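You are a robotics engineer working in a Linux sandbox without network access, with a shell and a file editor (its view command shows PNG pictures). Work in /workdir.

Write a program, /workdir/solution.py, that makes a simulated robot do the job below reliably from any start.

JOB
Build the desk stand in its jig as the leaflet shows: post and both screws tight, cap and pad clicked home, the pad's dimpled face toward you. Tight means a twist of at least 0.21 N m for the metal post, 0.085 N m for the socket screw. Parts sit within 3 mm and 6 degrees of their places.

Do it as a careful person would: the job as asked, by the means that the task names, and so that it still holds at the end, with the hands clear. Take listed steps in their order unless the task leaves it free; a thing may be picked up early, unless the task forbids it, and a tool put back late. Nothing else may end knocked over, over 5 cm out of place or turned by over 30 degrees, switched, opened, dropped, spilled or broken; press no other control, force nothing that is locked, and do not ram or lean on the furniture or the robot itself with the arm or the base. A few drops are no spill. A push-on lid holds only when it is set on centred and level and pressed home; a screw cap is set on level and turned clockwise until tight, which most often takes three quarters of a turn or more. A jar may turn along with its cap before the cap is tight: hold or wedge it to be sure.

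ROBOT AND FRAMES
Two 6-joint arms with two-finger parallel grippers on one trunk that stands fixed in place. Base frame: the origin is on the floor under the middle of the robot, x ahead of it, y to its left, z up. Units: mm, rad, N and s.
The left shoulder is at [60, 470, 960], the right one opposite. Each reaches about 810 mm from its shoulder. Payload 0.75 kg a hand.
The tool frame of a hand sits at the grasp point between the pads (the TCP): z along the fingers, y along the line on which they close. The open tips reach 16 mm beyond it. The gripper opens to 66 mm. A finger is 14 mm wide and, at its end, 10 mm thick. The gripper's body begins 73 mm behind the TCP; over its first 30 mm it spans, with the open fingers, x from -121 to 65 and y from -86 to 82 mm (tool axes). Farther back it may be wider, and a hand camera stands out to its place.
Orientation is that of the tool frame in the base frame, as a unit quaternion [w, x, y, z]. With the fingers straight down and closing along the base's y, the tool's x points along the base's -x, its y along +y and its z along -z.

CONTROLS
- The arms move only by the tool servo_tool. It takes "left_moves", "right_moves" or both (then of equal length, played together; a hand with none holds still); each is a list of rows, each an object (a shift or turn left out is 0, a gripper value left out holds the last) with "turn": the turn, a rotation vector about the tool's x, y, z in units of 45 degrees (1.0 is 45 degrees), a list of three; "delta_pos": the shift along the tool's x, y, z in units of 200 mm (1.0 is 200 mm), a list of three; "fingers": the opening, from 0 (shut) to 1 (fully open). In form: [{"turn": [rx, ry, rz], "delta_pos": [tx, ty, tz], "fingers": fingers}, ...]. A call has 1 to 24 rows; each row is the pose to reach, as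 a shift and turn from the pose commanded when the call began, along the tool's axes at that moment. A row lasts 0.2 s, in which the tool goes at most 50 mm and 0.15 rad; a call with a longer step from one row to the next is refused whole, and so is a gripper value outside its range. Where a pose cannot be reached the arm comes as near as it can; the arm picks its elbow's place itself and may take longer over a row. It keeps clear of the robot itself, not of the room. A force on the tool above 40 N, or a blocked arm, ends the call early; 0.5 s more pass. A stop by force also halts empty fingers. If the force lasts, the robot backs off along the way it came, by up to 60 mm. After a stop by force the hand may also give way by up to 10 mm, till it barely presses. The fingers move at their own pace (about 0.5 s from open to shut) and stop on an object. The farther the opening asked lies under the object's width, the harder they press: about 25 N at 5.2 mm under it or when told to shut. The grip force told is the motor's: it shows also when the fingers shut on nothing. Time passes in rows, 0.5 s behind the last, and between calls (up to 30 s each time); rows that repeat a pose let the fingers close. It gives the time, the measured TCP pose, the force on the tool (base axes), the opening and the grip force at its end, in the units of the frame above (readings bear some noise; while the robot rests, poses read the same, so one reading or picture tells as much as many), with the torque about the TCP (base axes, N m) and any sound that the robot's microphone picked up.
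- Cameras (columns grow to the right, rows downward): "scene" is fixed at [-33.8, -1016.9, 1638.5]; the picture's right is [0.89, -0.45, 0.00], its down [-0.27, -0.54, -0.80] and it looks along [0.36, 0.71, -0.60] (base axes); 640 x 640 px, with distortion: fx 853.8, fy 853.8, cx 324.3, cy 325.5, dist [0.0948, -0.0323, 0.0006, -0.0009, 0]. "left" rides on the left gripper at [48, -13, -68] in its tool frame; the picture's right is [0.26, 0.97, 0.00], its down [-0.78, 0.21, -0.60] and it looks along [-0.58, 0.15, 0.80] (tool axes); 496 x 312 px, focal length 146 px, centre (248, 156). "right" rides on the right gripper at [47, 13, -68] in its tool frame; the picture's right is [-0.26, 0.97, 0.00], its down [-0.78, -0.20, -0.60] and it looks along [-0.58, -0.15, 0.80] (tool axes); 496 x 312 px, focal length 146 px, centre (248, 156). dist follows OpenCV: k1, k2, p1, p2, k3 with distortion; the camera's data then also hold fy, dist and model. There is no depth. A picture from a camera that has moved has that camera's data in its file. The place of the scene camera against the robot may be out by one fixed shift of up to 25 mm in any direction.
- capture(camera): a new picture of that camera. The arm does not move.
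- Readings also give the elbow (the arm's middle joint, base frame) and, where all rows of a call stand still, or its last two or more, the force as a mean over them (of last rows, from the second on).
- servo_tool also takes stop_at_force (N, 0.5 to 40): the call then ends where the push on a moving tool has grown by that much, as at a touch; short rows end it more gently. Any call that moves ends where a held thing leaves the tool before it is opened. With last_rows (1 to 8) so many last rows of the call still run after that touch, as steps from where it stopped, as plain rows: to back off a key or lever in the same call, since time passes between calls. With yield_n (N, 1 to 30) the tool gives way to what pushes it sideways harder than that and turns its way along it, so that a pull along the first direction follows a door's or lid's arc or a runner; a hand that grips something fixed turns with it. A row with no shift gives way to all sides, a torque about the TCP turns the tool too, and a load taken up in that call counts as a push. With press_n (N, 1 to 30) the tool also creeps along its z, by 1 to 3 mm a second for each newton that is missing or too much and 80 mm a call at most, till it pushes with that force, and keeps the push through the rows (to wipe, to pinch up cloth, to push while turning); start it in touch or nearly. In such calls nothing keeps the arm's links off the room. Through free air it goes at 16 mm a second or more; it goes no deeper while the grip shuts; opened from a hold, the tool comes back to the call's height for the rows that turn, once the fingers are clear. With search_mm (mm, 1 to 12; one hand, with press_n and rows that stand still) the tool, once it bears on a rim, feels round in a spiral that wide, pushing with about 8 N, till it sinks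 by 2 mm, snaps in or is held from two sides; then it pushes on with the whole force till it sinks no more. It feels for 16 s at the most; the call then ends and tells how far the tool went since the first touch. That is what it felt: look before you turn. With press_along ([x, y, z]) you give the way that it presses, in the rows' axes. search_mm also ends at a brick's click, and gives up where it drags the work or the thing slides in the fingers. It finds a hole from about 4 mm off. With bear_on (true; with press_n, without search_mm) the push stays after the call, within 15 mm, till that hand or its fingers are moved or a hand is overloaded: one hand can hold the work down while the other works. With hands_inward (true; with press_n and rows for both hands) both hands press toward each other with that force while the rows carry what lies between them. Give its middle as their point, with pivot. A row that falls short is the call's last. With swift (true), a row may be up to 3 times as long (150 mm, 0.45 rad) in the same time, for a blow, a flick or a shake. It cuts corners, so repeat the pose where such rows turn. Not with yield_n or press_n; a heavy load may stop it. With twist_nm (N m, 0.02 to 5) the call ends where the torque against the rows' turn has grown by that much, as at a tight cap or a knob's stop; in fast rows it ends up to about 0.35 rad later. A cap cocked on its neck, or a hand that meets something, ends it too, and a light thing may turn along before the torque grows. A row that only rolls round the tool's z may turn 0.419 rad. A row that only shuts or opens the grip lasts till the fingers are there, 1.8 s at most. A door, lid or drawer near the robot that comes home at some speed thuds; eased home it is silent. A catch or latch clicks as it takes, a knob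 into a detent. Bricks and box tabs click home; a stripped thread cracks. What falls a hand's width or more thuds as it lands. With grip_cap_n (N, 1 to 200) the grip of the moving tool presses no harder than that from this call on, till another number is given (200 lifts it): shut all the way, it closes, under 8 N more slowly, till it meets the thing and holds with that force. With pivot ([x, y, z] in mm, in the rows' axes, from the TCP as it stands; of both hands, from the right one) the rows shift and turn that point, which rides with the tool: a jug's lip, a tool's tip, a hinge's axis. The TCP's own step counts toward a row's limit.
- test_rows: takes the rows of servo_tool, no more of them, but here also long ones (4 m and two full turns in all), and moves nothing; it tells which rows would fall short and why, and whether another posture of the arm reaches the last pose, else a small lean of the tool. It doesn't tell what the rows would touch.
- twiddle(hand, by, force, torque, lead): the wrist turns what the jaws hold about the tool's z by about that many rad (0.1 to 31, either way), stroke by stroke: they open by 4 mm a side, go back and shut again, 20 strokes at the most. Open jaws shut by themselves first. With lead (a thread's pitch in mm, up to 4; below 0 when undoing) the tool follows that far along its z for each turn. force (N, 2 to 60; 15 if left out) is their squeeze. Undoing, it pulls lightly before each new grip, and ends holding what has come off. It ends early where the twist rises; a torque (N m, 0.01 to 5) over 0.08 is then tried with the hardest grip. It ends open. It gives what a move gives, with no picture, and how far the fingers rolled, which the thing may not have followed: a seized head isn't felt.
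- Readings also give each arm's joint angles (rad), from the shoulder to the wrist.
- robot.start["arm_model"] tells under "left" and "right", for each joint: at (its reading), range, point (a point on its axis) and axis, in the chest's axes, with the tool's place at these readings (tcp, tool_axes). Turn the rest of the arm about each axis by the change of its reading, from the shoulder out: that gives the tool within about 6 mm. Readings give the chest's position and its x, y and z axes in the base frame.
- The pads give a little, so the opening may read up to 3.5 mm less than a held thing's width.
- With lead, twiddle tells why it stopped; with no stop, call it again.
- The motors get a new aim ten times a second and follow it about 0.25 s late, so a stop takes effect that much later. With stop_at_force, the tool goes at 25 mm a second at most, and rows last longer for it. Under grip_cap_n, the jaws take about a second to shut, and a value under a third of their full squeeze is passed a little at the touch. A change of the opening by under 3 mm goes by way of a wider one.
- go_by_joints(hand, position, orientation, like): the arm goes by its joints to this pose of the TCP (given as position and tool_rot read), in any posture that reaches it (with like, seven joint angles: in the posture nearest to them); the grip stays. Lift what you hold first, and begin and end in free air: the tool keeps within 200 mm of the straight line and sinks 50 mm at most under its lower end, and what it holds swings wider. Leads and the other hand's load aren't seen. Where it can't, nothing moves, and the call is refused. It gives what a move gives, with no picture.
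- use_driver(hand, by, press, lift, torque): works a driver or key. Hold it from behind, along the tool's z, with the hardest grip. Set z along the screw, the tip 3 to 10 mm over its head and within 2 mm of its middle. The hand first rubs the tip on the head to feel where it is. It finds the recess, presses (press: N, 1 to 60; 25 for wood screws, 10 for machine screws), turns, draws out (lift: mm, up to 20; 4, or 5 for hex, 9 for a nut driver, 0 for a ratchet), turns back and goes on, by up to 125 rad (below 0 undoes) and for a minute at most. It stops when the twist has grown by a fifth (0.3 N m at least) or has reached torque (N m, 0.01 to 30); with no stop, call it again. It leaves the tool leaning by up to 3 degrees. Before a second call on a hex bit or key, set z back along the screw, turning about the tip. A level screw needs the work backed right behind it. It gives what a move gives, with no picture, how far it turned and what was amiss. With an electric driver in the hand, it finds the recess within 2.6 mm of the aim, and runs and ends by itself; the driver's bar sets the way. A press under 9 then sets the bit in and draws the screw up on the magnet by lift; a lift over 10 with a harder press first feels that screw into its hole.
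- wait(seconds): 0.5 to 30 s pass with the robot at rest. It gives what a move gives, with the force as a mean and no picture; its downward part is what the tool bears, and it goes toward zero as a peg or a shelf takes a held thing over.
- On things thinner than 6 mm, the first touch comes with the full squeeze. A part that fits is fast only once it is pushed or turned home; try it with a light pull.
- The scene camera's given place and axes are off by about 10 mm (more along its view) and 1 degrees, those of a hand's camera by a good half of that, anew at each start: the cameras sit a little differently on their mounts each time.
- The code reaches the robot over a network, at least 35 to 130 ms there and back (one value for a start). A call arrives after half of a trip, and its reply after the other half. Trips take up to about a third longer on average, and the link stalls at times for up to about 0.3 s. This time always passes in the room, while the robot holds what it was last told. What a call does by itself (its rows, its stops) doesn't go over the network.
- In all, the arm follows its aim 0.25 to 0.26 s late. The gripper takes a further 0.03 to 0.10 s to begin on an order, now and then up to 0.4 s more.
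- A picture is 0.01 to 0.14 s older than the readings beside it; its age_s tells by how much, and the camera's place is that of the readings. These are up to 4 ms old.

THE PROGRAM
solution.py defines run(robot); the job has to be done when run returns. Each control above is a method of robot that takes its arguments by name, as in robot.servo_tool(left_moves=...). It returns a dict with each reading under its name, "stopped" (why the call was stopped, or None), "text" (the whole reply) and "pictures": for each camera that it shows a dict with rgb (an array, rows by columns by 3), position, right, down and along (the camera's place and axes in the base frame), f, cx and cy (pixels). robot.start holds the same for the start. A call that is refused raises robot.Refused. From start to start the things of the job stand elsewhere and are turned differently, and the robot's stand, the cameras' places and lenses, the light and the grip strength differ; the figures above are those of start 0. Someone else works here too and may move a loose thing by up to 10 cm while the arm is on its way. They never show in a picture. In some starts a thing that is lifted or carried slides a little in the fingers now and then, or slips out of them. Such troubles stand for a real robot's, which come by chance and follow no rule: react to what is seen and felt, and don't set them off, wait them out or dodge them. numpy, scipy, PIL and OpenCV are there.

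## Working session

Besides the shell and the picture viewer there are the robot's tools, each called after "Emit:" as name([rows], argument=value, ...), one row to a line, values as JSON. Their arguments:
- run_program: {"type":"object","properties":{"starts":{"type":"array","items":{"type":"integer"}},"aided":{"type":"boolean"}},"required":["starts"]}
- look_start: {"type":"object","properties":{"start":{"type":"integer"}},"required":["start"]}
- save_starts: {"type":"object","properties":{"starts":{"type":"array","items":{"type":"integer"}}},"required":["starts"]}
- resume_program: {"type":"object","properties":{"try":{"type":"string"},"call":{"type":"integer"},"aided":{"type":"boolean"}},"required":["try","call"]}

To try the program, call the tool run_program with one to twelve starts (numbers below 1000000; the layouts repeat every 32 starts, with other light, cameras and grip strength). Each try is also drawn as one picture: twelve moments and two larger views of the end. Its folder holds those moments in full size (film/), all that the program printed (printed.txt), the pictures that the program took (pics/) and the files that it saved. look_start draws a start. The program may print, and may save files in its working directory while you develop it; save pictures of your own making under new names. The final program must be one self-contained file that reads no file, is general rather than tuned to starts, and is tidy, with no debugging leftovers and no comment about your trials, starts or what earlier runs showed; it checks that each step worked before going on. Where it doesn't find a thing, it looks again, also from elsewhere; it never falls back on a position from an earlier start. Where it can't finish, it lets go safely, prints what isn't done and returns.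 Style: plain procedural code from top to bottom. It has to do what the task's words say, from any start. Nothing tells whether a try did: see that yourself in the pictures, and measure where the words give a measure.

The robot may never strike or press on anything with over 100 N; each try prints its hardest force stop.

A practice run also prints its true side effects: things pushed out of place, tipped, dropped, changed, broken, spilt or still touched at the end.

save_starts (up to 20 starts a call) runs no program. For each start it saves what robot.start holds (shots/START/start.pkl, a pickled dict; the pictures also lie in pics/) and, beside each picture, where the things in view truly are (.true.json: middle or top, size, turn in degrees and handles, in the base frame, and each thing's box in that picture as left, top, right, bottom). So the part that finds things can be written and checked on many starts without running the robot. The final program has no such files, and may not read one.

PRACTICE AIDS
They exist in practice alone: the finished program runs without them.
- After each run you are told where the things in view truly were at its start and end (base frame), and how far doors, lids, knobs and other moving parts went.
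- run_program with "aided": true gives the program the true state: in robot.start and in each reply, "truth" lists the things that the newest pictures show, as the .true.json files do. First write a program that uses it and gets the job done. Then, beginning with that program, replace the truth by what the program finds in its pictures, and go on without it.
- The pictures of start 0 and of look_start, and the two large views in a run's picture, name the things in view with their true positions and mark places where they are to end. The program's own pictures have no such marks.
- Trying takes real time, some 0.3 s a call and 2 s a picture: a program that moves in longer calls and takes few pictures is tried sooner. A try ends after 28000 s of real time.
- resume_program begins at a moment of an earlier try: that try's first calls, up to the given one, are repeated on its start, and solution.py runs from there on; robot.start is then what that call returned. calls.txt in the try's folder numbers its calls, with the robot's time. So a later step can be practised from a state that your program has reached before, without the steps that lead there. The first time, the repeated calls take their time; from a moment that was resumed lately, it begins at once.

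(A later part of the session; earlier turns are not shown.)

```bash
cd /workdir; cat src/p1_geometry.py src/p2_filter.py
```

```text
"""Builds the desk stand of the leaflet in its jig.

The hand cameras are matched against edge models of the parts. One Kalman filter holds the
errors of both arms and the pose of every thing, so a held part and its seat are always
known against each other. Lengths are in mm, angles in rad, poses are 4 x 4 matrices.
"""
import functools

import cv2
import numpy as np
from scipy.spatial.transform import Rotation

# ---------------------------------------------------------------- poses

DEG = np.pi / 180
UP = np.array([0., 0., 1.])
DOWN = np.diag([-1., 1., -1.])
FREE = 1e4


def frame(R=np.eye(3), p=(0, 0, 0)):
    T = np.eye(4)
    T[:3, :3], T[:3, 3] = R, p
    return T


def rot_y(a):
    c, s = np.cos(a), np.sin(a)
    return np.array([[c, 0, s], [0, 1, 0], [-s, 0, c]])


def rot_z(a):
    c, s = np.cos(a), np.sin(a)
    return np.array([[c, -s, 0], [s, c, 0], [0, 0, 1]])


def at(x=0., y=0., z=0., yaw=0.):
    return frame(rot_z(yaw), (x, y, z))


def yaw_of(T):
    return np.arctan2(T[1, 0], T[0, 0])


def wrap(a):
    return (a + np.pi) % (2 * np.pi) - np.pi


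def invert(T):
    return frame(T[:3, :3].T, -T[:3, 3] @ T[:3, :3])


def apply(T, points):
    return points @ T[:3, :3].T + T[:3, 3]


def from_twist(d):
    return frame(Rotation.from_rotvec(d[3:]).as_matrix(), d[:3])


def to_twist(T):
    return np.r_[T[:3, 3], Rotation.from_matrix(T[:3, :3]).as_rotvec()]


def adjoint(T):
    A = np.zeros((6, 6))
    A[:3, :3] = A[3:, 3:] = T[:3, :3]
    A[:3, 3:] = np.cross(T[:3, 3], T[:3, :3].T).T
    return A


def spread(side, height, lean, turn):
    """Standard deviations of a pose: mm sideways, mm upward, degrees of lean and of turn."""
    return np.array([side, side, height, lean * DEG, lean * DEG, turn * DEG])


# ---------------------------------------------------------------- the robot

HANDS = ('left', 'right')
OTHER = {'left': 'right', 'right': 'left'}
SIDE = {'left': -1, 'right': 1}
SHOULDER = {'left': np.array([60., 470., 960.]), 'right': np.array([60., -470., 960.])}
UPPER_ARM, FOREARM, WRIST = np.array([59.55, 0., 299.95]), 300., 199.8
JOINT_LOW = np.array([-2.9, -1.7, 0.3, -2.9, 0.15, -2.9])
JOINT_HIGH = np.array([2.9, 1.17, 3.0, 2.9, 2.1, 2.9])
OPENING = 66.
MOUNT = {hand: frame(Rotation.from_matrix([[-.2560 * s, -.7750, -.5778], [.9667, -.2053 * s, -.1530 * s],
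                                           [0, -.5977, .8017]]).as_matrix(), (48, 12.9 * s, -67.6))
         for hand, s in SIDE.items()}
# A finger in tool axes, y counted outward from its gripping face: the hulls of its two halves, its clear edges.
FINGER_BLADE = np.array([[7.3, .2, 16.8], [.4, .1, 16.6], [-2.4, .7, 11.6], [9.7, 3.4, 13.9], [18.2, 21.2, -27.4],
                         [-23, 6.3, -46.4], [22, 7.4, -55], [-26, 7, -64], [22, 7, -62]])
FINGER_ROOT = np.array([[18.2, 21.2, -27.4], [20, 31, -36], [22, 41, -48], [22, 45, -60], [22, 7.4, -55], [0, 9, -62]])
FINGER_EDGES = np.array([[[7.3, .25, 16.77], [.43, .15, 16.55], [3, 1, 8]],
                         [[-2.37, .68, 11.63], [-22.96, 6.29, -46.42], [0, 2, 0]],
                         [[9.67, 3.39, 13.85], [18.15, 21.2, -27.43], [10, 4, -15]],
                         [[5.63, 3.61, -13.82], [10.53, 6.2, -39.86], [14, 5, -25]],
                         [[21.98, 7.41, -55.19], [.26, 9.52, -54.76], [10, 8, -62]],
                         [[13.7, 6.67, -45.32], [20.88, 7.58, -53.01], [22, 6, -42]]])


def chain(hand, q):
    """The tool's pose at joint angles q, each joint's axis and a point on it, and the links' directions."""
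    s, shoulder = SIDE[hand], SHOULDER[hand]
    R1 = rot_z(s * q[0]) @ rot_y(q[1])
    R3 = R1 @ rot_y(q[2]) @ rot_z(s * q[3])
    R5 = R3 @ rot_y(q[4]) @ rot_z(s * q[5])
    elbow = shoulder + R1 @ UPPER_ARM
    wrist = elbow + FOREARM * R3[:, 2]
    axes = np.array([s * UP, R1[:, 1], R1[:, 1], s * R3[:, 2], R3[:, 1], s * R5[:, 2]])
    points = np.array([shoulder, shoulder, elbow, wrist, wrist, wrist])
    links = np.array([(elbow - shoulder) / FOREARM, R3[:, 2], R5[:, 2], R5[:, 0]])
    return frame(R5, wrist + WRIST * R5[:, 2]), axes, points, links


def joints_for(hand, T):
    s, R = SIDE[hand], T[:3, :3]
    w = T[:3, 3] - WRIST * R[:, 2] - SHOULDER[hand]
    upper, crook = np.linalg.norm(UPPER_ARM), np.arctan2(UPPER_ARM[0], UPPER_ARM[2])
    bend = np.arccos(np.clip((w @ w - upper ** 2 - FOREARM ** 2) / (2 * upper * FOREARM), -1, 1))
    waist = np.arctan2(w[1], w[0])
    lean = np.arctan2(np.hypot(w[0], w[1]), w[2]) - np.arctan2(FOREARM * np.sin(bend), upper + FOREARM * np.cos(bend))
    M = (rot_z(waist) @ rot_y(lean + bend)).T @ R
    return np.array([s * waist, lean - crook, bend + crook, s * np.arctan2(M[1, 2], M[0, 2]),
                     np.arccos(np.clip(M[2, 2], -1, 1)), s * np.arctan2(M[2, 1], -M[2, 0])])


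def stretch(hand, T):
    return np.linalg.norm(T[:3, 3] - WRIST * T[:3, 2] - SHOULDER[hand])


# ---------------------------------------------------------------- the things

TABLE = 750.
DISC, BLOCK = 0, 1


def disc(x, y, z0, z1, radius, hole=0., edged=True):
    return DISC, x, y, z0, z1, radius, hole, 0., edged


def block(x, y, z0, z1, length, width, yaw=0., edged=True):
    return BLOCK, x, y, z0, z1, length / 2, width / 2, yaw * DEG, edged


def tower(x, length, top):
    return [block(x, 0, 8, top, length, 33.6)] + [block(x, y, top, top + 5.5, length, 4.5) for y in (-14.55, 14.55)]


BOARD_POSTS = -107.5 + 43 * np.arange(6)
SHAPES = {
    'jig': [block(68, 0, 0, 8, 263, 122)] + tower(136.5, 28, 142) + tower(175.5, 20, 158.5)
    + [block(48.6 * np.cos(a * DEG), 48.6 * np.sin(a * DEG), 8, 12, 5.5, 24, a) for a in (45, 135, 225, 315)]
    + [block(x, -52.3, 8, 13, 6, 11) for x in (-9.4, 9.4)],
    'tray': [block(0, 0, 0, 3, 165, 70)] + [s for x in (-47.5, 47.5) for s in (disc(x, 0, 3, 16, 13), disc(x, 0, 16, 21, 6.5))],
    'board': [block(0, 0, 0, 3, 250, 60)] + [disc(x, 0, 3, 16, 7.5) for x in BOARD_POSTS[:4]]
    + [disc(x, 0, 16, 21, 5.3) for x in BOARD_POSTS[:2]] + [disc(x, 0, 3, 17, 8.2, 3.7) for x in BOARD_POSTS[4:]],
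    'rack': [block(0, -35, 0, 3, 180, 125), block(42, -62, 3, 20, 40, 52, edged=False), block(-48, -62, 3, 20, 14, 52, edged=False)]
    + [block(x, 0, 3, 48, 12, 30, edged=False) for x in (-33, 33)],
    'foot': [disc(0, 0, 0, 3.5, 45), block(0, -50, 0, 3.5, 12, 14), disc(0, 0, 3.5, 34.5, 7.8), disc(0, 0, 34.5, 52, 3.6)],
    'weight': [disc(0, 0, 0, 6, 28, 8.3)],
    'dome': [disc(0, 0, 0, 4, 45), disc(0, 0, 4, 14, 38, edged=False), disc(0, 0, 14, 24, 26, edged=False),
             disc(0, 0, 24, 33, 19.5, 7.9)],
    'post': [disc(0, 0, 0, 81, 16), disc(0, 0, 81, 111, 10.6)],
    'sleeve': [disc(0, 0, 0, 80, 20, 17.2)],
    'collar': [disc(0, 0, 0, 19, 21, 11.9), block(30, 0, 0, 12, 30, 17.4), disc(50, 0, 0, 12, 12), disc(50, 0, 12, 30.5, 5.1, 3.2)],
    'cap': [disc(0, 0, 0, 11, 19.6), disc(0, 0, 11, 15, 12, edged=False)],
    'nylon': [disc(0, 0, 0, 2, 12, 5.8)],
    'arm': [disc(0, 0, 0, 13.3, 12, 6), block(40, 0, 0, 13.3, 66, 17.5), block(80.3, 0, 0, 13.3, 17.4, 24), disc(89, 0, 0, 13.3, 12),
            disc(89, 0, 13.3, 32, 5.1, 3.2)],
    'cup': [disc(0, 0, 0, 5.4, 11, 3.2)],
    'screw': [disc(0, 0, 0, 12, 3), disc(0, 0, 12, 18, 4.8, 2.7)],
    'holder': [disc(0, 0, 0, 13.3, 12, 6), block(15, 0, 0, 13.3, 14, 17.5), block(34, 0, 0, 3, 24, 24), block(34, 0, 3, 32, 24, 17.5)],
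    'pad': [block(0, 0, 19, 123, 86, 8), block(0, 0, 0, 19, 12, 4)],
}
# The leaning leaflet and the wall behind it, from the leaflet's lower edge.
BACKDROP = [block(0, 100 + 16 * k, -5, 30 * (k + 1), 426, 200) for k in range(9)] + [block(0, 245, -5, 600, 1600, 100)]
FORKS = {'arm': np.array([136.5, 0, 141.5]), 'holder': np.array([175.5, 0, 157.5])}
FIXTURES = ('jig', 'tray', 'board', 'rack')
ROUND = ('weight', 'dome', 'post', 'sleeve', 'cap', 'nylon', 'cup', 'screw')


def kind_of(name):
    return name.rstrip('12')


def edge_points(solids, eye, step):
    """Points and directions along the edges that the solids show to an eye."""
    points, ways, owners = [], [], []

    def line(a, b, owner):
        a, b = np.array(a, float), np.array(b, float)
        length = np.linalg.norm(b - a)
        n = int(length / step + .5)
        if n:
            points.append(a + np.outer((np.arange(n) + .5) / n, b - a))
            ways.append(np.tile((b - a) / length, (n, 1)))
            owners.append(np.full(n, owner))

    for owner, (form, x, y, z0, z1, a, b, yaw, edged) in enumerate(solids):
        if edged and form == DISC:
            for r in (a, b) if b else (a,):
                t = np.linspace(0, 2 * np.pi, max(12, int(2 * np.pi * r / step)), endpoint=False)
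                for z in (z0, z1):
                    points.append(np.c_[x + r * np.cos(t), y + r * np.sin(t), np.full(len(t), z)])
                    ways.append(np.c_[-np.sin(t), np.cos(t), 0 * t])
                    owners.append(np.full(len(t), owner))
            away = np.hypot(eye[0] - x, eye[1] - y)
            for s in (-1, 1) if away > 1.05 * a else ():
                t = np.arctan2(eye[1] - y, eye[0] - x) + s * np.arccos(a / away)
                foot = x + a * np.cos(t), y + a * np.sin(t)
                line((*foot, z0), (*foot, z1), owner)
        elif edged:
            corners = np.array([[a, b], [-a, b], [-a, -b], [a, -b]]) @ rot_z(yaw)[:2, :2].T + [x, y]
            for i in range(4):
                line((*corners[i], z0), (*corners[i], z1), owner)
                for z in (z0, z1):
                    line((*corners[i], z), (*corners[i - 1], z), owner)
    points, ways, owners = np.vstack(points), np.vstack(ways), np.concatenate(owners)
    tops = np.array([s[4] for s in solids])[owners]
    keep = np.ones(len(points), bool)
    for k, solid in enumerate(solids):
        keep &= (owners == k) | (tops > solid[4] + .3) | (clearance([solid], points) > .05)
    return points[keep], ways[keep]


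def clearance(solids, points):
    """How far each point lies outside the solids (below zero: inside)."""
    nearest = np.full(points.shape[:-1], FREE)
    for form, x, y, z0, z1, a, b, yaw, _ in solids:
        p = points[..., :2] - [x, y]
        if form == DISC:
            r = np.hypot(p[..., 0], p[..., 1])
            side = np.maximum(r - a, b - r) if b else r - a
        else:
            side = (abs(p @ rot_z(yaw)[:2, :2]) - [a, b]).max(-1)
        nearest = np.minimum(nearest, np.maximum(side, np.maximum(z0 - points[..., 2], points[..., 2] - z1)))
    return nearest


def hidden(solids, points, eye, grow):
    """Which points the solids, grown a little, hide from an eye."""
    out = np.zeros(len(points), bool)
    sight = eye - points + 1e-9
    for form, x, y, z0, z1, a, b, yaw, _ in solids:
        u, v = (z0 - grow - points[:, 2]) / sight[:, 2], (z1 + grow - points[:, 2]) / sight[:, 2]
        enter, leave = np.maximum(np.minimum(u, v), 0), np.minimum(np.maximum(u, v), 1)
        p, d = points[:, :2] - [x, y], sight[:, :2]
        if form == DISC:
            dd, pd = (d * d).sum(1), (p * d).sum(1)
            half = np.sqrt(np.maximum(pd * pd - dd * ((p * p).sum(1) - (a + grow) ** 2), 0))
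            enter, leave = np.maximum(enter, (-pd - half) / dd), np.minimum(leave, (half - pd) / dd)
            hit = leave > enter
            if b:
                hit &= np.maximum(np.hypot(*(p + d * enter[:, None]).T), np.hypot(*(p + d * leave[:, None]).T)) > b - grow
        else:
            R, size = rot_z(yaw)[:2, :2], np.array([a, b]) + grow
            u, v = (-size - p @ R) / (d @ R), (size - p @ R) / (d @ R)
            hit = np.minimum(leave, np.maximum(u, v).min(1)) > np.maximum(enter, np.minimum(u, v).max(1))
        out |= hit
    return out


def extent(solids):
    """The middle and the radius of a ball round the solids."""
    ends = np.array([[x + sx * reach, y + sy * reach, z] for form, x, y, z0, z1, a, b, _, _ in solids
                     for reach in [np.hypot(a, b) if form == BLOCK else a]
                     for sx, sy in ((1, 0), (-1, 0), (0, 1), (0, -1)) for z in (z0, z1)])
    middle = (ends.min(0) + ends.max(0)) / 2
    return middle, np.linalg.norm(ends - middle, axis=1).max()


BALL = {kind: extent(solids) for kind, solids in SHAPES.items()}


# ---------------------------------------------------------------- what is known, and how well

NAMES = ('jig', 'tray', 'board', 'rack', 'foot', 'weight1', 'weight2', 'dome', 'post', 'sleeve', 'collar', 'cap',
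         'nylon1', 'nylon2', 'arm', 'cup1', 'cup2', 'screw1', 'screw2', 'holder', 'pad')
# The errors of an arm: joint offsets, play in the joints, sag (joint, link that loads it), the camera's seat.
SAG = ((1, 0), (1, 1), (1, 2), (2, 1), (2, 2), (3, 2), (4, 2), (3, 3), (4, 3), (5, 3))
PLAY, DRIFT = .17 * DEG, .1 * DEG
ARM_SPREAD = np.r_[np.array([1.2, 1.2, 1.2, 2, 2, 2]) * DEG, [PLAY] * 6,
                   np.array([.6, .7, .4, .6, .5, 1.2, 1.2, .4, .4, .4]) * DEG, spread(5, 6.5, .5, .5)]
ARM_SIZE = len(ARM_SPREAD)
SLOT = {hand: i * ARM_SIZE + np.arange(ARM_SIZE) for i, hand in enumerate(HANDS)}
SLOT.update({name: 2 * ARM_SIZE + 6 * i + np.arange(6) for i, name in enumerate(NAMES)})
SIZE = 2 * ARM_SIZE + 6 * len(NAMES)

READING = spread(.07, .07, .05, .05)

state = {}
things = {}


def begin(robot):
    things.clear()
    state.clear()
    state.update(robot=robot, random=np.random.default_rng(0), built=[], done=[], command=dict.fromkeys(HANDS), mount={},
                 sounds='', lost={}, trim={hand: np.zeros(3) for hand in HANDS},
                 errors={hand: np.zeros(ARM_SIZE) for hand in HANDS}, joints={hand: np.zeros(6) for hand in HANDS},
                 cov=np.diag(np.r_[ARM_SPREAD, ARM_SPREAD, np.zeros(6 * len(NAMES))] ** 2))
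    take_reply(robot.start)
    for hand in HANDS:
        tool = camera_reading(robot.start['pictures'][hand]) @ invert(MOUNT[hand])
        state['mount'][hand] = frame(p=-apply(invert(tool), np.array(robot.start[hand + '_position']))) @ MOUNT[hand]


def camera_reading(picture):
    axes = np.array([picture['right'], picture['down'], picture['along']]).T
    return frame(Rotation.from_matrix(axes).as_matrix(), picture['position'])


def joints_at(hand, T, rough, deviation):
    """Joint angles that agree best with a pose reading and with rough angles."""
    q = rough
    for _ in range(2):
        F, axes, points, _ = chain(hand, q)
        J = np.c_[np.cross(axes, T[:3, 3] - points), axes].T / READING[:, None]
        miss = np.r_[T[:3, 3] - F[:3, 3], Rotation.from_matrix(T[:3, :3] @ F[:3, :3].T).as_rotvec()] / READING
        q = q + np.linalg.solve(J.T @ J + np.eye(6) / deviation ** 2, J.T @ miss + (rough - q) / deviation ** 2)
    return q


def take_reply(reply):
    state['reply'] = reply
    for hand in HANDS:
        T = frame(Rotation.from_quat(np.roll(reply[hand + '_tool_rot'], -1)).as_matrix(), reply[hand + '_position'])
        set_joints(hand, joints_at(hand, T, np.delete(reply[hand + '_joint angles'], 2), .04 * DEG))
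    return reply


def gap_of(hand):
    return state['reply'][hand + '_finger_gap']


def set_joints(hand, q):
    """Notes new joint readings. The play of each joint that moved is unknown again, and its offset drifts."""
    moved = abs(q - state['joints'][hand])
    kept = np.exp(-.25 * (moved / PLAY) ** 2)
    offsets, slots, cov = SLOT[hand][:6], SLOT[hand][6:12], state['cov']
    cov[offsets, offsets] += DRIFT ** 2 * np.minimum(moved + moved.mean(), 1)
    cov[slots] *= kept[:, None]
    cov[:, slots] *= kept
    cov[slots, slots] += PLAY ** 2 * (1 - kept ** 2)
    state['errors'][hand][6:12] *= kept
    state['joints'][hand] = q


def error_basis(hand, q):
    _, axes, _, links = chain(hand, q)
    moments = axes @ np.cross(UP, links).T
    basis = np.c_[np.eye(6), np.eye(6), np.zeros((6, len(SAG)))]
    for k, (joint, link) in enumerate(SAG):
        basis[joint, 12 + k] = moments[joint, link]
    return basis


def locate(name):
    """The true pose of a hand, a thing or the room (None), and how it hangs on the filter's state."""
    J = np.zeros((6, SIZE))
    if name is None:
        return np.eye(4), J
    if name in HANDS:
        q = state['joints'][name]
        basis = error_basis(name, q)
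        T, axes, points, _ = chain(name, q + basis @ state['errors'][name][:-6])
        J[:, SLOT[name][:-6]] = np.c_[np.cross(points, axes), axes].T @ basis
        return T, J
    T, J = locate(things[name]['on'])
    T = T @ things[name]['pose']
    J[:, SLOT[name]] = adjoint(T)
    return T, J


def pose_of(name):
    return pose_of(things[name]['on']) @ things[name]['pose'] if name in things else locate(name)[0]


def camera_seat(hand):
    d = state['errors'][hand][-6:]
    return frame(from_twist(d)[:3, :3] @ MOUNT[hand][:3, :3], MOUNT[hand][:3, 3] + d[:3])


def locate_camera(hand):
    T, J = locate(hand)
    seat = camera_seat(hand)
    J[:, SLOT[hand][-6:]] = adjoint(T @ frame(p=seat[:3, 3]))
    return T @ seat, J


def correct(J, information, twist):
    """Kalman step for a measured twist that hangs on the state by J."""
    PJ = state['cov'] @ J.T
    gain = PJ @ np.linalg.solve(np.eye(6) + information @ J @ PJ, information)
    change, cov = gain @ twist, state['cov'] - gain @ PJ.T
    state['cov'] = (cov + cov.T) / 2
    for hand in HANDS:
        state['errors'][hand] += change[SLOT[hand]]
    for name, thing in things.items():
        thing['pose'] = thing['pose'] @ from_twist(change[SLOT[name]])


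def loosen(name, deviations, axes=np.eye(4)):
    """Adds doubt to a thing's pose, given in axes that are placed in the thing's own frame."""
    A = adjoint(axes)
    state['cov'][np.ix_(SLOT[name], SLOT[name])] += A @ np.diag(deviations ** 2) @ A.T


def put(name, on, pose, deviations):
    """Starts a thing afresh at a pose on another one."""
    things[name] = {'on': on, 'pose': pose}
    state['cov'][SLOT[name]] = 0
    state['cov'][:, SLOT[name]] = 0
    loosen(name, deviations)


def hand_over(name, on):
    """From now on the thing rides on another one, or on a hand, or on the room."""
    (T, J), (base, base_J) = locate(name), locate(on)
    A = np.eye(SIZE)
    A[SLOT[name]] = adjoint(invert(T)) @ (J - base_J)
    state['cov'] = A @ state['cov'] @ A.T
    things[name] = {'on': on, 'pose': invert(base) @ T}


def pin(name, spot, base, place, deviations):
    """Tells the filter that a spot of a thing lies at a place of its base, within the deviations."""
    (T, J), (B, base_J) = locate(name), locate(base)
    T, B = T @ spot, B @ place
    correct(adjoint(invert(B)) @ (J - base_J), np.diag(deviations ** -2.), -to_twist(invert(B) @ T))


def doubt(name, base, spot=np.eye(4)):
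    """Standard deviations of a spot of a thing against its base."""
    (T, J), (_, base_J) = locate(name), locate(base)
    J = adjoint(invert(T @ spot)) @ (J - base_J)
    return np.sqrt(np.diag(J @ state['cov'] @ J.T))
```

```bash
cd /workdir; cat src/p3_sight.py src/p4_motion.py
```

```text
# ---------------------------------------------------------------- seeing

def project(view, points):
    """Pixels of points given in the camera's frame."""
    return view['f'] * points[..., :2] / np.maximum(points[..., 2:], 1) + view['centre']


def sample(image, pixels, way=cv2.INTER_LINEAR):
    pixels = pixels.astype(np.float32)
    return cv2.remap(image, pixels[..., 0], pixels[..., 1], way, borderMode=cv2.BORDER_REPLICATE)


def finger_points(points, side, gap):
    return (points + [0, gap / 2, 0]) * [1, side, 1]


def view_from(hand, picture):
    """A picture made ready for matching: its gradients, its thin edges and the pixels free of the fingers."""
    view = {'hand': hand, 'rgb': picture['rgb'], 'gap': gap_of(hand), 'f': picture['f'],
            'centre': np.array([picture['cx'], picture['cy']]) - .5,
            'joints': joints_at(hand, camera_reading(picture) @ invert(state['mount'][hand]), state['joints'][hand], .07 * DEG)}
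    smooth = cv2.GaussianBlur(255 * (picture['rgb'].astype(np.float32) / 255) ** .8, (0, 0), .7)
    gx, gy = view['gradient'] = cv2.Sobel(smooth, -1, 1, 0) / 8, cv2.Sobel(smooth, -1, 0, 1) / 8
    double = np.dstack([(gx * gx - gy * gy).mean(2), 2 * (gx * gy).mean(2)])
    strength, angle = np.hypot(double[..., 0], double[..., 1]) ** .5, np.arctan2(double[..., 1], double[..., 0]) / 2
    grid, step = np.dstack(np.mgrid[:angle.shape[0], :angle.shape[1]][::-1]), np.dstack([np.cos(angle), np.sin(angle)])
    ridge = (strength > 2) & (strength >= sample(strength, grid + step)) & (strength >= sample(strength, grid - step))
    covered = np.zeros(angle.shape, np.uint8)
    for side in (-1, 1):
        for half in (FINGER_BLADE, FINGER_ROOT):
            hull = project(view, apply(invert(camera_seat(hand)), finger_points(half, side, view['gap'])))
            cv2.fillConvexPoly(covered, cv2.convexHull(hull.round().astype(np.int32)), 1)
    view['free'] = cv2.dilate(covered, np.ones((5, 5))) == 0
    view['edges'] = (double * (view['free'] * ridge / (strength * (strength + 8) + 1e-6))[..., None]).astype(np.float32)
    return view


def snapshot(hand):
    view = view_from(hand, state['robot'].capture(camera=hand)['pictures'][hand])
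    set_joints(hand, view['joints'])
    return view


def finger_outline(view, seat):
    """Pixels along the clear edges of the open fingers, their outward normals, and which are the long ones."""
    pixels, normals, long = [], [], []
    for side in (-1, 1):
        near = side == SIDE[view['hand']]
        for k, edge in enumerate(FINGER_EDGES):
            if near and k == 3:
                continue
            a, b, inner = apply(invert(seat), finger_points(edge, side, view['gap']))
            share = (.25 if near else .6) if k == 4 else 1
            line = project(view, a + np.outer(np.linspace(0, share, 16 if k else 4), b - a))
            normal = (line[-1] - line[0])[::-1] * [-1, 1] / np.linalg.norm(line[-1] - line[0])
            pixels.append(line)
            normals += [normal * np.sign(normal @ (line[0] - project(view, inner)))] * len(line)
            long += [k < 3] * len(line)
    return np.vstack(pixels), np.array(normals), np.array(long)


def seat_camera(view):
    """Finds how the camera sits on its hand from the outline of the fingers."""
    hand = view['hand']
    grey = cv2.GaussianBlur(view['rgb'].astype(np.float32).mean(2), (0, 0), .6)
    flat = cv2.GaussianBlur(np.clip(grey, 30, 90), (0, 0), 2)
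    place = frame(p=MOUNT[hand][:3, 3])

    def outline(d):
        return finger_outline(view, place @ from_twist(d) @ invert(place) @ MOUNT[hand])

    def contrast(d):
        pixels, normals, long = outline(d)
        return (sample(flat, (pixels + 4 * normals)[None, long]) - sample(flat, (pixels - 4 * normals)[None, long])).mean()

    d = np.zeros(6)
    for step, n in ((4, 3), (2, 1), (1, 1)):
        d = max((d + np.r_[shift * step, 0, 0, 0] for shift in np.mgrid[-n:n + 1, -n:n + 1, -n:n + 1].reshape(3, -1).T), key=contrast)
    prior = np.diag(ARM_SPREAD[-6:] ** -2.)
    for reach in (7, 5, 4, 3, 3, 2, 2):
        pixels, normals, _ = outline(d)
        steps = np.arange(-reach - 1, reach + 1.01, .25)
        profile = sample(grey, pixels[:, None] + steps[:, None] * normals[:, None])
        rise, steps = profile[:, 4:] - profile[:, :-4], steps[2:-2]
        merit = rise * (sample(grey, pixels[:, None] + (steps[:, None] - 3) * normals[:, None]) < 80)
        best = merit.argmax(1)
        peak = np.maximum(rise - rise[np.arange(len(best)), best, None] / 2, 0) * (abs(steps - steps[best, None]) < 2.1)
        offset = (peak * steps).sum(1) / (peak.sum(1) + 1e-9)
        inside = ((pixels > 5) & (pixels < np.array(grey.shape[::-1]) - 6)).all(1)
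        weight = inside * (merit.max(1) > 12) / (1 + (3 * offset / reach) ** 2) ** 2
        H = np.array([((outline(d + 1e-4 * e)[0] - pixels) * normals).sum(1) / 1e-4 for e in np.eye(6)]).T
        information = H.T @ (H * weight[:, None])
        d = d + np.linalg.solve(information + prior, H.T @ (weight * offset) - prior @ d)
    state['errors'][hand][-6:] = d
    state['cov'][np.ix_(SLOT[hand][-6:], SLOT[hand][-6:])] = (
        np.linalg.inv(information + prior) + np.diag(spread(.3, .4, .1, .1) ** 2))


def visible_edges(view, camera, name, pose, margin=2.):
    """The edge points of a thing that the view shows: points, their directions and their weights."""
    solids, (middle, radius) = SHAPES[kind_of(name)], BALL[kind_of(name)]
    seen = invert(camera) @ pose
    eye = invert(seen)[:3, 3]
    distance = np.linalg.norm(eye - middle)
    step = max(1.2, distance / 75, radius / 40)
    points, ways = edge_points(solids, eye, step)
    ahead = apply(seen, points)
    pixels = project(view, ahead)
    keep = (ahead[:, 2] > 20) & ((pixels > 4) & (pixels < np.array(view['free'].shape[::-1]) - 5)).all(1)
    keep[keep] = view['free'][tuple(pixels[keep].round().astype(int).T[::-1])]
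    keep[keep] = ~hidden(solids, points[keep], eye, -.15)
    for other in things:
        if other != name and keep.any():
            into = invert(pose_of(other)) @ pose
            other_middle, other_radius = BALL[kind_of(other)]
            way = apply(invert(into), other_middle) - eye
            along = np.clip(way @ (middle - eye) / distance ** 2, 0, 1)
            if np.linalg.norm(way - along * (middle - eye)) < other_radius + radius:
                grow = margin if {things[other]['on'], things.get(name, {}).get('on')} & set(HANDS) else -.15
                keep[keep] = ~hidden(SHAPES[kind_of(other)], apply(into, points[keep]), apply(into, eye), grow)
    points, ways = points[keep], ways[keep]
    length = np.linalg.norm(project(view, apply(seen, points + step * ways)) - pixels[keep], axis=1)
    return points, ways, np.minimum(length / 1.8, 1)


def edge_layout(view, seen, points, ways):
    """Pixels and normals of edge points, and how the pixels move with a twist of the thing."""
    ahead = apply(seen, points)
    pixels = project(view, ahead)
    lens = np.zeros((len(points), 2, 3))
    lens[:, 0, 0] = lens[:, 1, 1] = 1
    lens[:, :, 2] = -ahead[:, :2] / ahead[:, 2:]
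    lens = (lens * view['f'] / ahead[:, 2, None, None]) @ seen[:3, :3]
    along = np.einsum('nij,nj->ni', lens, ways)
    normals = along[:, ::-1] * [-1, 1] / (np.linalg.norm(along, axis=1, keepdims=True) + 1e-9)
    return pixels, normals, np.concatenate([lens, np.cross(points[:, None], lens)], axis=2)


def doubled(normals):
    return np.stack([normals[..., 0] ** 2 - normals[..., 1] ** 2, 2 * normals[..., 0] * normals[..., 1]], axis=-1)


def widened(edges, blur):
    edges = cv2.GaussianBlur(edges, (0, 0), blur) * (2.5 * blur)
    return edges / np.maximum(1, np.hypot(edges[..., :1], edges[..., 1:]))


def edge_offsets(view, pixels, normals, width):
    """How far along its normal the nearest fitting edge lies from each pixel, and how clear it is."""
    steps = np.arange(-np.ceil(5 * width + 2), np.ceil(5 * width + 2) + 1) / 2
    gx, gy = (sample(g, pixels[:, None] + steps[:, None] * normals[:, None], cv2.INTER_CUBIC) for g in view['gradient'])
    nx, ny = normals[:, 0, None, None], normals[:, 1, None, None]
    along, across = np.sqrt(((gx * nx + gy * ny) ** 2).mean(2)), np.sqrt(((gy * nx - gx * ny) ** 2).mean(2))
    middle = along[:, 1:-1]
    peak = (middle > along[:, :-2]) & (middle >= along[:, 2:]) & (across[:, 1:-1] < .6 * middle) & (middle > 2)
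    merit = peak * middle / (middle + 20) * np.exp(-.5 * (steps[1:-1] / (width + .4)) ** 2)
    best, rows = merit.argmax(1), np.arange(len(pixels))
    a, b, c = (along[rows, best + k] for k in range(3))
    return steps[best + 1] + .25 * (a - c) / np.minimum(a - 2 * b + c, -1e-6), peak[rows, best] * b / (b + 8)


def search(view, seen, edges, cov):
    """The twist, within the doubt, that lays the edge points best on the picture's edges."""
    random = state['random']
    points, ways, weights = (e[::len(edges[0]) // 130 + 1] for e in edges)
    pixels, normals, motion = edge_layout(view, seen, points, ways)
    values, vectors = np.linalg.eigh(cov)
    root = vectors * np.sqrt(np.maximum(values, 0))
    effect = np.einsum('ni,nij->nj', normals, motion) @ root * np.sqrt(weights / weights.sum())[:, None]
    _, sizes, basis = np.linalg.svd(effect, full_matrices=False)
    root, sizes = (root @ basis.T)[:, sizes > .5], sizes[sizes > .5]
    if not len(sizes):
        return np.zeros(6)
    count = int(np.clip(30 * np.prod(np.maximum(sizes, 1)), 200, 3000))
    trials = random.normal(0, 1.3, (count, len(sizes)))
    blur = np.clip(sizes[0] / 4, 1.2, 4)
    for _ in range(4):
        moved = pixels + (motion.reshape(-1, 6) @ root @ trials.T).T.reshape(len(trials), -1, 2)
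        fit = (sample(widened(view['edges'], blur), moved) * doubled(normals)).sum(2) @ weights / weights.sum()
        best = trials[np.argsort(.004 * (trials ** 2).sum(1) - fit)[:24]]
        trials = np.vstack([best] + [best + random.normal(0, 1, best.shape) * np.minimum(.7 * blur / sizes, .6) for _ in range(14)])
        blur = max(.9, .65 * blur)
    return root @ best[0]


def match(view, camera, name, pose, cov):
    """Fits a thing's edges to a view. Gives the twist to the fit, its information, its support and its size."""
    edges = visible_edges(view, camera, name, pose)
    if edges[2].sum() < 8:
        return None
    twist = search(view, invert(camera) @ pose, edges, cov)
    points, ways, weights = visible_edges(view, camera, name, pose @ from_twist(twist))
    if weights.sum() < 8:
        return None
    for width in (1.1, .9, .7, .6, .6):
        pixels, normals, motion = edge_layout(view, invert(camera) @ pose @ from_twist(twist), points, ways)
        offsets, clear = edge_offsets(view, pixels, normals, width)
        H = np.einsum('ni,nij->nj', normals, motion)
        weight = weights * clear / (1 + (offsets / (1.3 * width)) ** 2) ** 2
        information, pull = H.T @ (H * weight[:, None]), H.T @ (weight * (offsets + H @ twist))
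        twist = cov @ np.linalg.solve(np.eye(6) + 4 * information @ cov, 4 * pull)
    support = (weights * clear * np.exp(-.5 * (offsets / .8) ** 2)).sum() / weights.sum()
    measured = twist + np.linalg.solve(information + np.diag(spread(100, 100, 200, 200) ** -2.), pull - information @ twist)
    return {'twist': measured, 'fit': twist, 'information': information, 'support': support, 'size': weights.sum()}


def track(view, name, least=.25):
    """Refines a thing's pose, and the arm's errors, by a view. Gives the match, None where it isn't in view."""
    (camera, camera_J), (pose, J) = locate_camera(view['hand']), locate(name)
    middle, radius = BALL[kind_of(name)]
    way = apply(invert(pose), camera[:3, 3]) - middle
    distance = np.linalg.norm(way)
    if distance > 25 * radius or distance > 450 + radius or apply(invert(camera) @ pose, middle)[2] < -radius:
        return None
    J = adjoint(invert(pose)) @ (J - camera_J)
    # What the edge models themselves are good for: little doubt across the line of sight, more along it.
    slack = np.diag(spread(.15 + distance / 600, .15 + distance / 600, 30 / radius, 20 / radius) ** 2)
    slack[:3, :3] += np.outer(way, way) * (.006 + .3 / (radius + 8)) ** 2
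    slack = adjoint(frame(p=middle)) @ slack @ adjoint(frame(p=middle)).T
    found = match(view, camera, name, pose, J @ state['cov'] @ J.T + slack)
    if found and found['support'] > least:
        correct(J, np.linalg.solve(np.eye(6) + found['information'] @ slack, found['information']), found['twist'])
    return found


def look(hand, *names):
    """Takes a picture and tracks the fixtures, what is built and the named things. Gives their support."""
    view = snapshot(hand)
    support = {}
    for name in dict.fromkeys([name for name in (*FIXTURES, *state['built']) if name not in names] + list(names)):
        found = track(view, name) if name in things else None
        support[name] = found['support'] if found else None
    return support


# ---------------------------------------------------------------- moving

REACH = 594.
LEAN, ROLL = np.eye(6)[[1, 5]]
RUN_UP = np.array([.55, -.6, -.8, 0, 0, 1.2]) * DEG
STIFFNESS = .8
OVER_LOOSE = TABLE + 130
PINCH = np.array([3., 0., 10.])
FINGER_POINTS = np.vstack([np.linspace(a, b, 6) for a, b in (
    ((9, 0, 16.5), (22, 7, -55)), ((-2, 0, 16.5), (-23, 6, -46)), ((9, 6, 16.5), (19, 24, -28)), ((-2, 6, 16.5), (-19, 24, -28)),
    ((20, 30, -36), (22, 45, -60)), ((-20, 30, -36), (-22, 45, -60)))])
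BODY_POINTS = np.array([(x, y, z) for xs, ys, zs in (
    ((-20, 20), np.linspace(-86, 86, 9), (-73, -103)), ((42, 65), (-26, 0, 26), (-62, -90)),
    ((-45, -70, -95, -121), (-26, 0, 26), (-82, -130)), ((-36, 0, 36), (-36, 0, 36), (-130, -165, -200, -235)))
    for x in xs for y in ys for z in zs], float)
ARM_MARGINS = np.r_[np.zeros(2 * len(FINGER_POINTS)), np.full(len(BODY_POINTS), 6), np.full(8, 42)]


def order(control, **arguments):
    reply = getattr(state['robot'], control)(**arguments)
    state['sounds'] += reply.get('heard') or ''
    if control != 'go_by_joints':
        take_reply(reply)
        for hand in HANDS:
            name = held_by(hand)
            if name and gap_of(hand) < things[name]['width'] - 5.5:
                state['lost'][name] = pose_of(name)[:3, 3]
                del things[name]
                raise RuntimeError('the ' + name + ' slipped out')
    return reply


def tool_pose(point, heading, tilt=0.):
    """The tool pinching at a point, its camera looking along a heading, its fingers tilted that way."""
    return frame(rot_z(heading) @ rot_y(-tilt) @ DOWN, point) @ frame(p=-PINCH)


def raised(T, height):
    return frame(T[:3, :3], T[:3, 3] + height * UP)


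def within_reach(hand, T, reach=REACH):
    """The pose, drawn toward the shoulder at its own height as far as the arm needs."""
    T = T.copy()
    while stretch(hand, T) > reach:
        inward = (SHOULDER[hand] - T[:3, 3] + WRIST * T[:3, 2])[:2]
        T[:2, 3] += 2 * inward / np.linalg.norm(inward)
    return T


def readings_for(hand, T):
    """The joint readings at which the tool truly is at T."""
    q = joints_for(hand, T)
    return q - error_basis(hand, q) @ state['errors'][hand][:-6]


def leg(hand, start, end, pace):
    """Poses along a straight line, turning as the joints would, a row apart."""
    q0, q1 = joints_for(hand, start), joints_for(hand, end)
    count = int(1 + max(np.linalg.norm(end[:3, 3] - start[:3, 3]) / pace, abs(q1 - q0).max() / .13))
    return [frame(chain(hand, q0 + s * (q1 - q0))[0][:3, :3], start[:3, 3] + s * (end[:3, 3] - start[:3, 3]))
            for s in np.arange(1, count + 1) / count]


def friction(q):
    """A joint rests at its command plus a lag, give or take a band. Gives both; the shoulder's grow with its load."""
    links = chain('left', q)[3]
    shoulder = .58 * np.hypot(*(links[0] + links[1])[:2])
    return np.array([0, .25 + shoulder, .55, 0, 0, 0]) * DEG, np.array([.15, shoulder, .3, .15, .25, .28]) * DEG


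def at_ease(hand):
    """The command that leaves every joint where it is, in the middle of its band."""
    return state['joints'][hand] - friction(state['joints'][hand])[0]


def swing(hand, *aims):
    """Commands the joints to aims that are close by, and lets them come to rest."""
    for aim in aims:
        T = within_reach(hand, chain(hand, aim)[0], REACH + 6)
        order('go_by_joints', hand=hand, position=T[:3, 3].tolist(), like=list(state['reply'][hand + '_joint angles']),
              orientation=np.roll(Rotation.from_matrix(T[:3, :3]).as_quat(), 1).tolist())
        state['command'][hand] = T
    order('wait', seconds=.6)


def steer(hand, aims, gap=None, **options):
    """Commands the joints through a list of aims. Gives False where the arm was stopped."""
    if state['command'][hand] is None:
        swing(hand, at_ease(hand))
    poses = [state['command'][hand]]
    for q in aims:
        T = within_reach(hand, chain(hand, q)[0], REACH + 6)
        start, step = poses[-1], to_twist(invert(poses[-1]) @ T)
        count = int(1 + max(np.linalg.norm(step[:3]) / 49, np.linalg.norm(step[3:]) / .147))
        poses += [start @ from_twist(step * (k + 1) / count) for k in range(count)]
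    for first in range(1, len(poses), 24):
        shifts = [to_twist(invert(poses[first - 1]) @ T) for T in poses[first:first + 24]]
        rows = [{'delta_pos': (d[:3] / 200).tolist(), 'turn': (d[3:] / (45 * DEG)).tolist()} for d in shifts]
        if gap is not None:
            rows[0]['fingers'] = gap / OPENING
        if order('servo_tool', **{hand + '_moves': rows}, **options)['stopped']:
            state['command'][hand] = None
            return False
    state['command'][hand] = poses[-1]
    return True


def move(hand, *goals, pace=40., gap=None):
    """Takes the tool through true poses along straight lines, easing into the last."""
    poses = [pose_of(hand)]
    for goal in goals:
        poses += leg(hand, poses[-1], goal, pace)
    path = [readings_for(hand, T) for T in poses]
    path[-1:] = [path[-1] + share * (path[-2] - path[-1]) for share in (.35, .1, 0, 0, 0)]
    aims, edge = [], np.zeros(6)
    for before, q in zip(path, path[1:]):
        lag, band = friction(q)
        edge = np.clip(edge + 8 * (q - before), -band, band)
        aims.append(q - lag + edge)
    if not steer(hand, aims, gap):
        raise RuntimeError('the ' + hand + ' arm was stopped')


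def joint_effects(hand, point):
    """How a point that rides on the hand shifts and turns with each joint."""
    _, axes, points, _ = chain(hand, state['joints'][hand])
    return np.c_[np.cross(axes, point - points), axes].T


def miss_of(hand, goal, spot):
    return apply(goal, spot) - apply(pose_of(hand), spot)


def settle(hand, goal, spot=PINCH, side=.3, height=1., tries=5):
    """Brings a spot on the tool to where the goal has it.

    Single joints stick and jump, but the same short run-up of all joints ends alike each time.
    So the run-up is repeated, its aim trimmed by the last miss.
    """
    J = joint_effects(hand, apply(pose_of(hand), spot))
    away = RUN_UP.copy()
    away[3:5] = np.clip(-np.linalg.lstsq(J[:2, 3:5], J[:2] @ RUN_UP, rcond=.01)[0], -3 * DEG, 3 * DEG)
    for attempt in range(tries):
        q = readings_for(hand, at(*state['trim'][hand]) @ goal)
        lag, band = friction(q)
        edge = np.sign(away) * band
        swing(hand, q - lag + away + edge, q - lag - edge)
        miss = miss_of(hand, goal, spot)
        state['trim'][hand] = np.clip(state['trim'][hand] + miss * (.9 if attempt == 0 or abs(miss).max() > 1 else .55), -12, 12)
        if np.hypot(*miss[:2]) < side and abs(miss[2]) < height:
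            return True
    return False


def sink(hand, depth):
    """Lowers the shoulder's command by some mm; where the hand is held up, each mm presses with about 0.8 N. Gives the way gone."""
    tip = apply(pose_of(hand), PINCH)
    shoulder = joints_for(hand, state['command'][hand])[1] - depth / joint_effects(hand, tip)[2, 1]
    swing(hand, at_ease(hand) * (1 - LEAN) + shoulder * LEAN)
    return tip[2] - apply(pose_of(hand), PINCH)[2]


def glide(hand, goal):
    """Goes on to a pose a little farther down, where a part that is held fits closely."""
    q = readings_for(hand, at(*state['trim'][hand]) @ goal)
    lag, band = friction(q)
    swing(hand, q - lag + band * np.clip(4 * (q - state['joints'][hand]) / DEG + 2 * LEAN, -1, 1))


def relax(hand):
    steer(hand, [at_ease(hand)])


def set_gap(hand, gap, **options):
    return order('servo_tool', **{hand + '_moves': [{'fingers': gap / OPENING}] * 2}, **options)


def held_by(hand):
    return next((name for name, thing in things.items() if thing['on'] == hand), None)


def arm_points(hand, T, gap):
    """Points on the fingers, the gripper and the forearm."""
    elbow, wrist = chain(hand, joints_for(hand, T))[2][2:4]
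    fingers = [finger_points(FINGER_POINTS, side, gap) for side in (-1, 1)]
    return np.vstack([apply(T, np.vstack(fingers + [BODY_POINTS])), np.linspace(wrist, elbow, 8)])


def room_round(points, but=()):
    """How far points stay from the known things."""
    room = np.full(points.shape[:-1], FREE)
    if 'leaflet' in state:
        local = apply(invert(state['leaflet']), points)
        room[local[..., 1] > -40] = clearance(BACKDROP, local[local[..., 1] > -40])
    for name in things:
        if name not in but:
            local, (middle, radius) = apply(invert(pose_of(name)), points), BALL[kind_of(name)]
            near = np.linalg.norm(local - middle, axis=-1) < radius + 60
            room[near] = np.minimum(room[near], clearance(SHAPES[kind_of(name)], local[near]))
    return room


def arm_room(hand, poses, gap, but=()):
    """For each pose, the room that is left between the arm and the things or the table."""
    points = np.array([arm_points(hand, T, gap) for T in poses])
    room = np.minimum(room_round(points, but), points[..., 2] - TABLE + 4)
    return (room - ARM_MARGINS).min(1)


def joints_allow(hand, T):
    q = joints_for(hand, T)
    return stretch(hand, T) <= REACH and (q > JOINT_LOW).all() and (q < JOINT_HIGH).all()


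def travel(hand, goal, gap=None):
    """Goes up, across as low as is clear of everything, and down to the goal."""
    start, load = pose_of(hand), held_by(hand)
    hanging = np.array([[0., 0., 17.]])
    if load:
        hanging = np.vstack([hanging, apply(things[load]['pose'], edge_points(SHAPES[kind_of(load)], FREE * UP, 8.)[0])])
    lowest = [apply(T, hanging)[:, 2].min() for T in (start, goal)]
    far = np.linalg.norm(goal[:2, 3] - start[:2, 3]) > 40 or np.trace(goal[:3, :3].T @ start[:3, :3]) < 2.9
    for level in np.arange(OVER_LOOSE if far else min(lowest), 1100, 20):
        over = [within_reach(hand, raised(T, max(0, level - low))) for T, low in zip((start, goal), lowest)]
        path = over[:1] + leg(hand, *over, 20)
        if (arm_room(hand, path, max(gap or 0, gap_of(hand)), [load]).min() > 6 * far
                and room_round(np.array([apply(T, hanging) for T in path]), [load]).min() > 6 + 8 * far):
            break
    move(hand, *over, goal, gap=gap)


def park(hand):
    place = tool_pose((270, -SIDE[hand] * 470, 1040), 0)
    if np.linalg.norm(pose_of(hand)[:3, 3] - place[:3, 3]) > 60:
        travel(hand, place)
```

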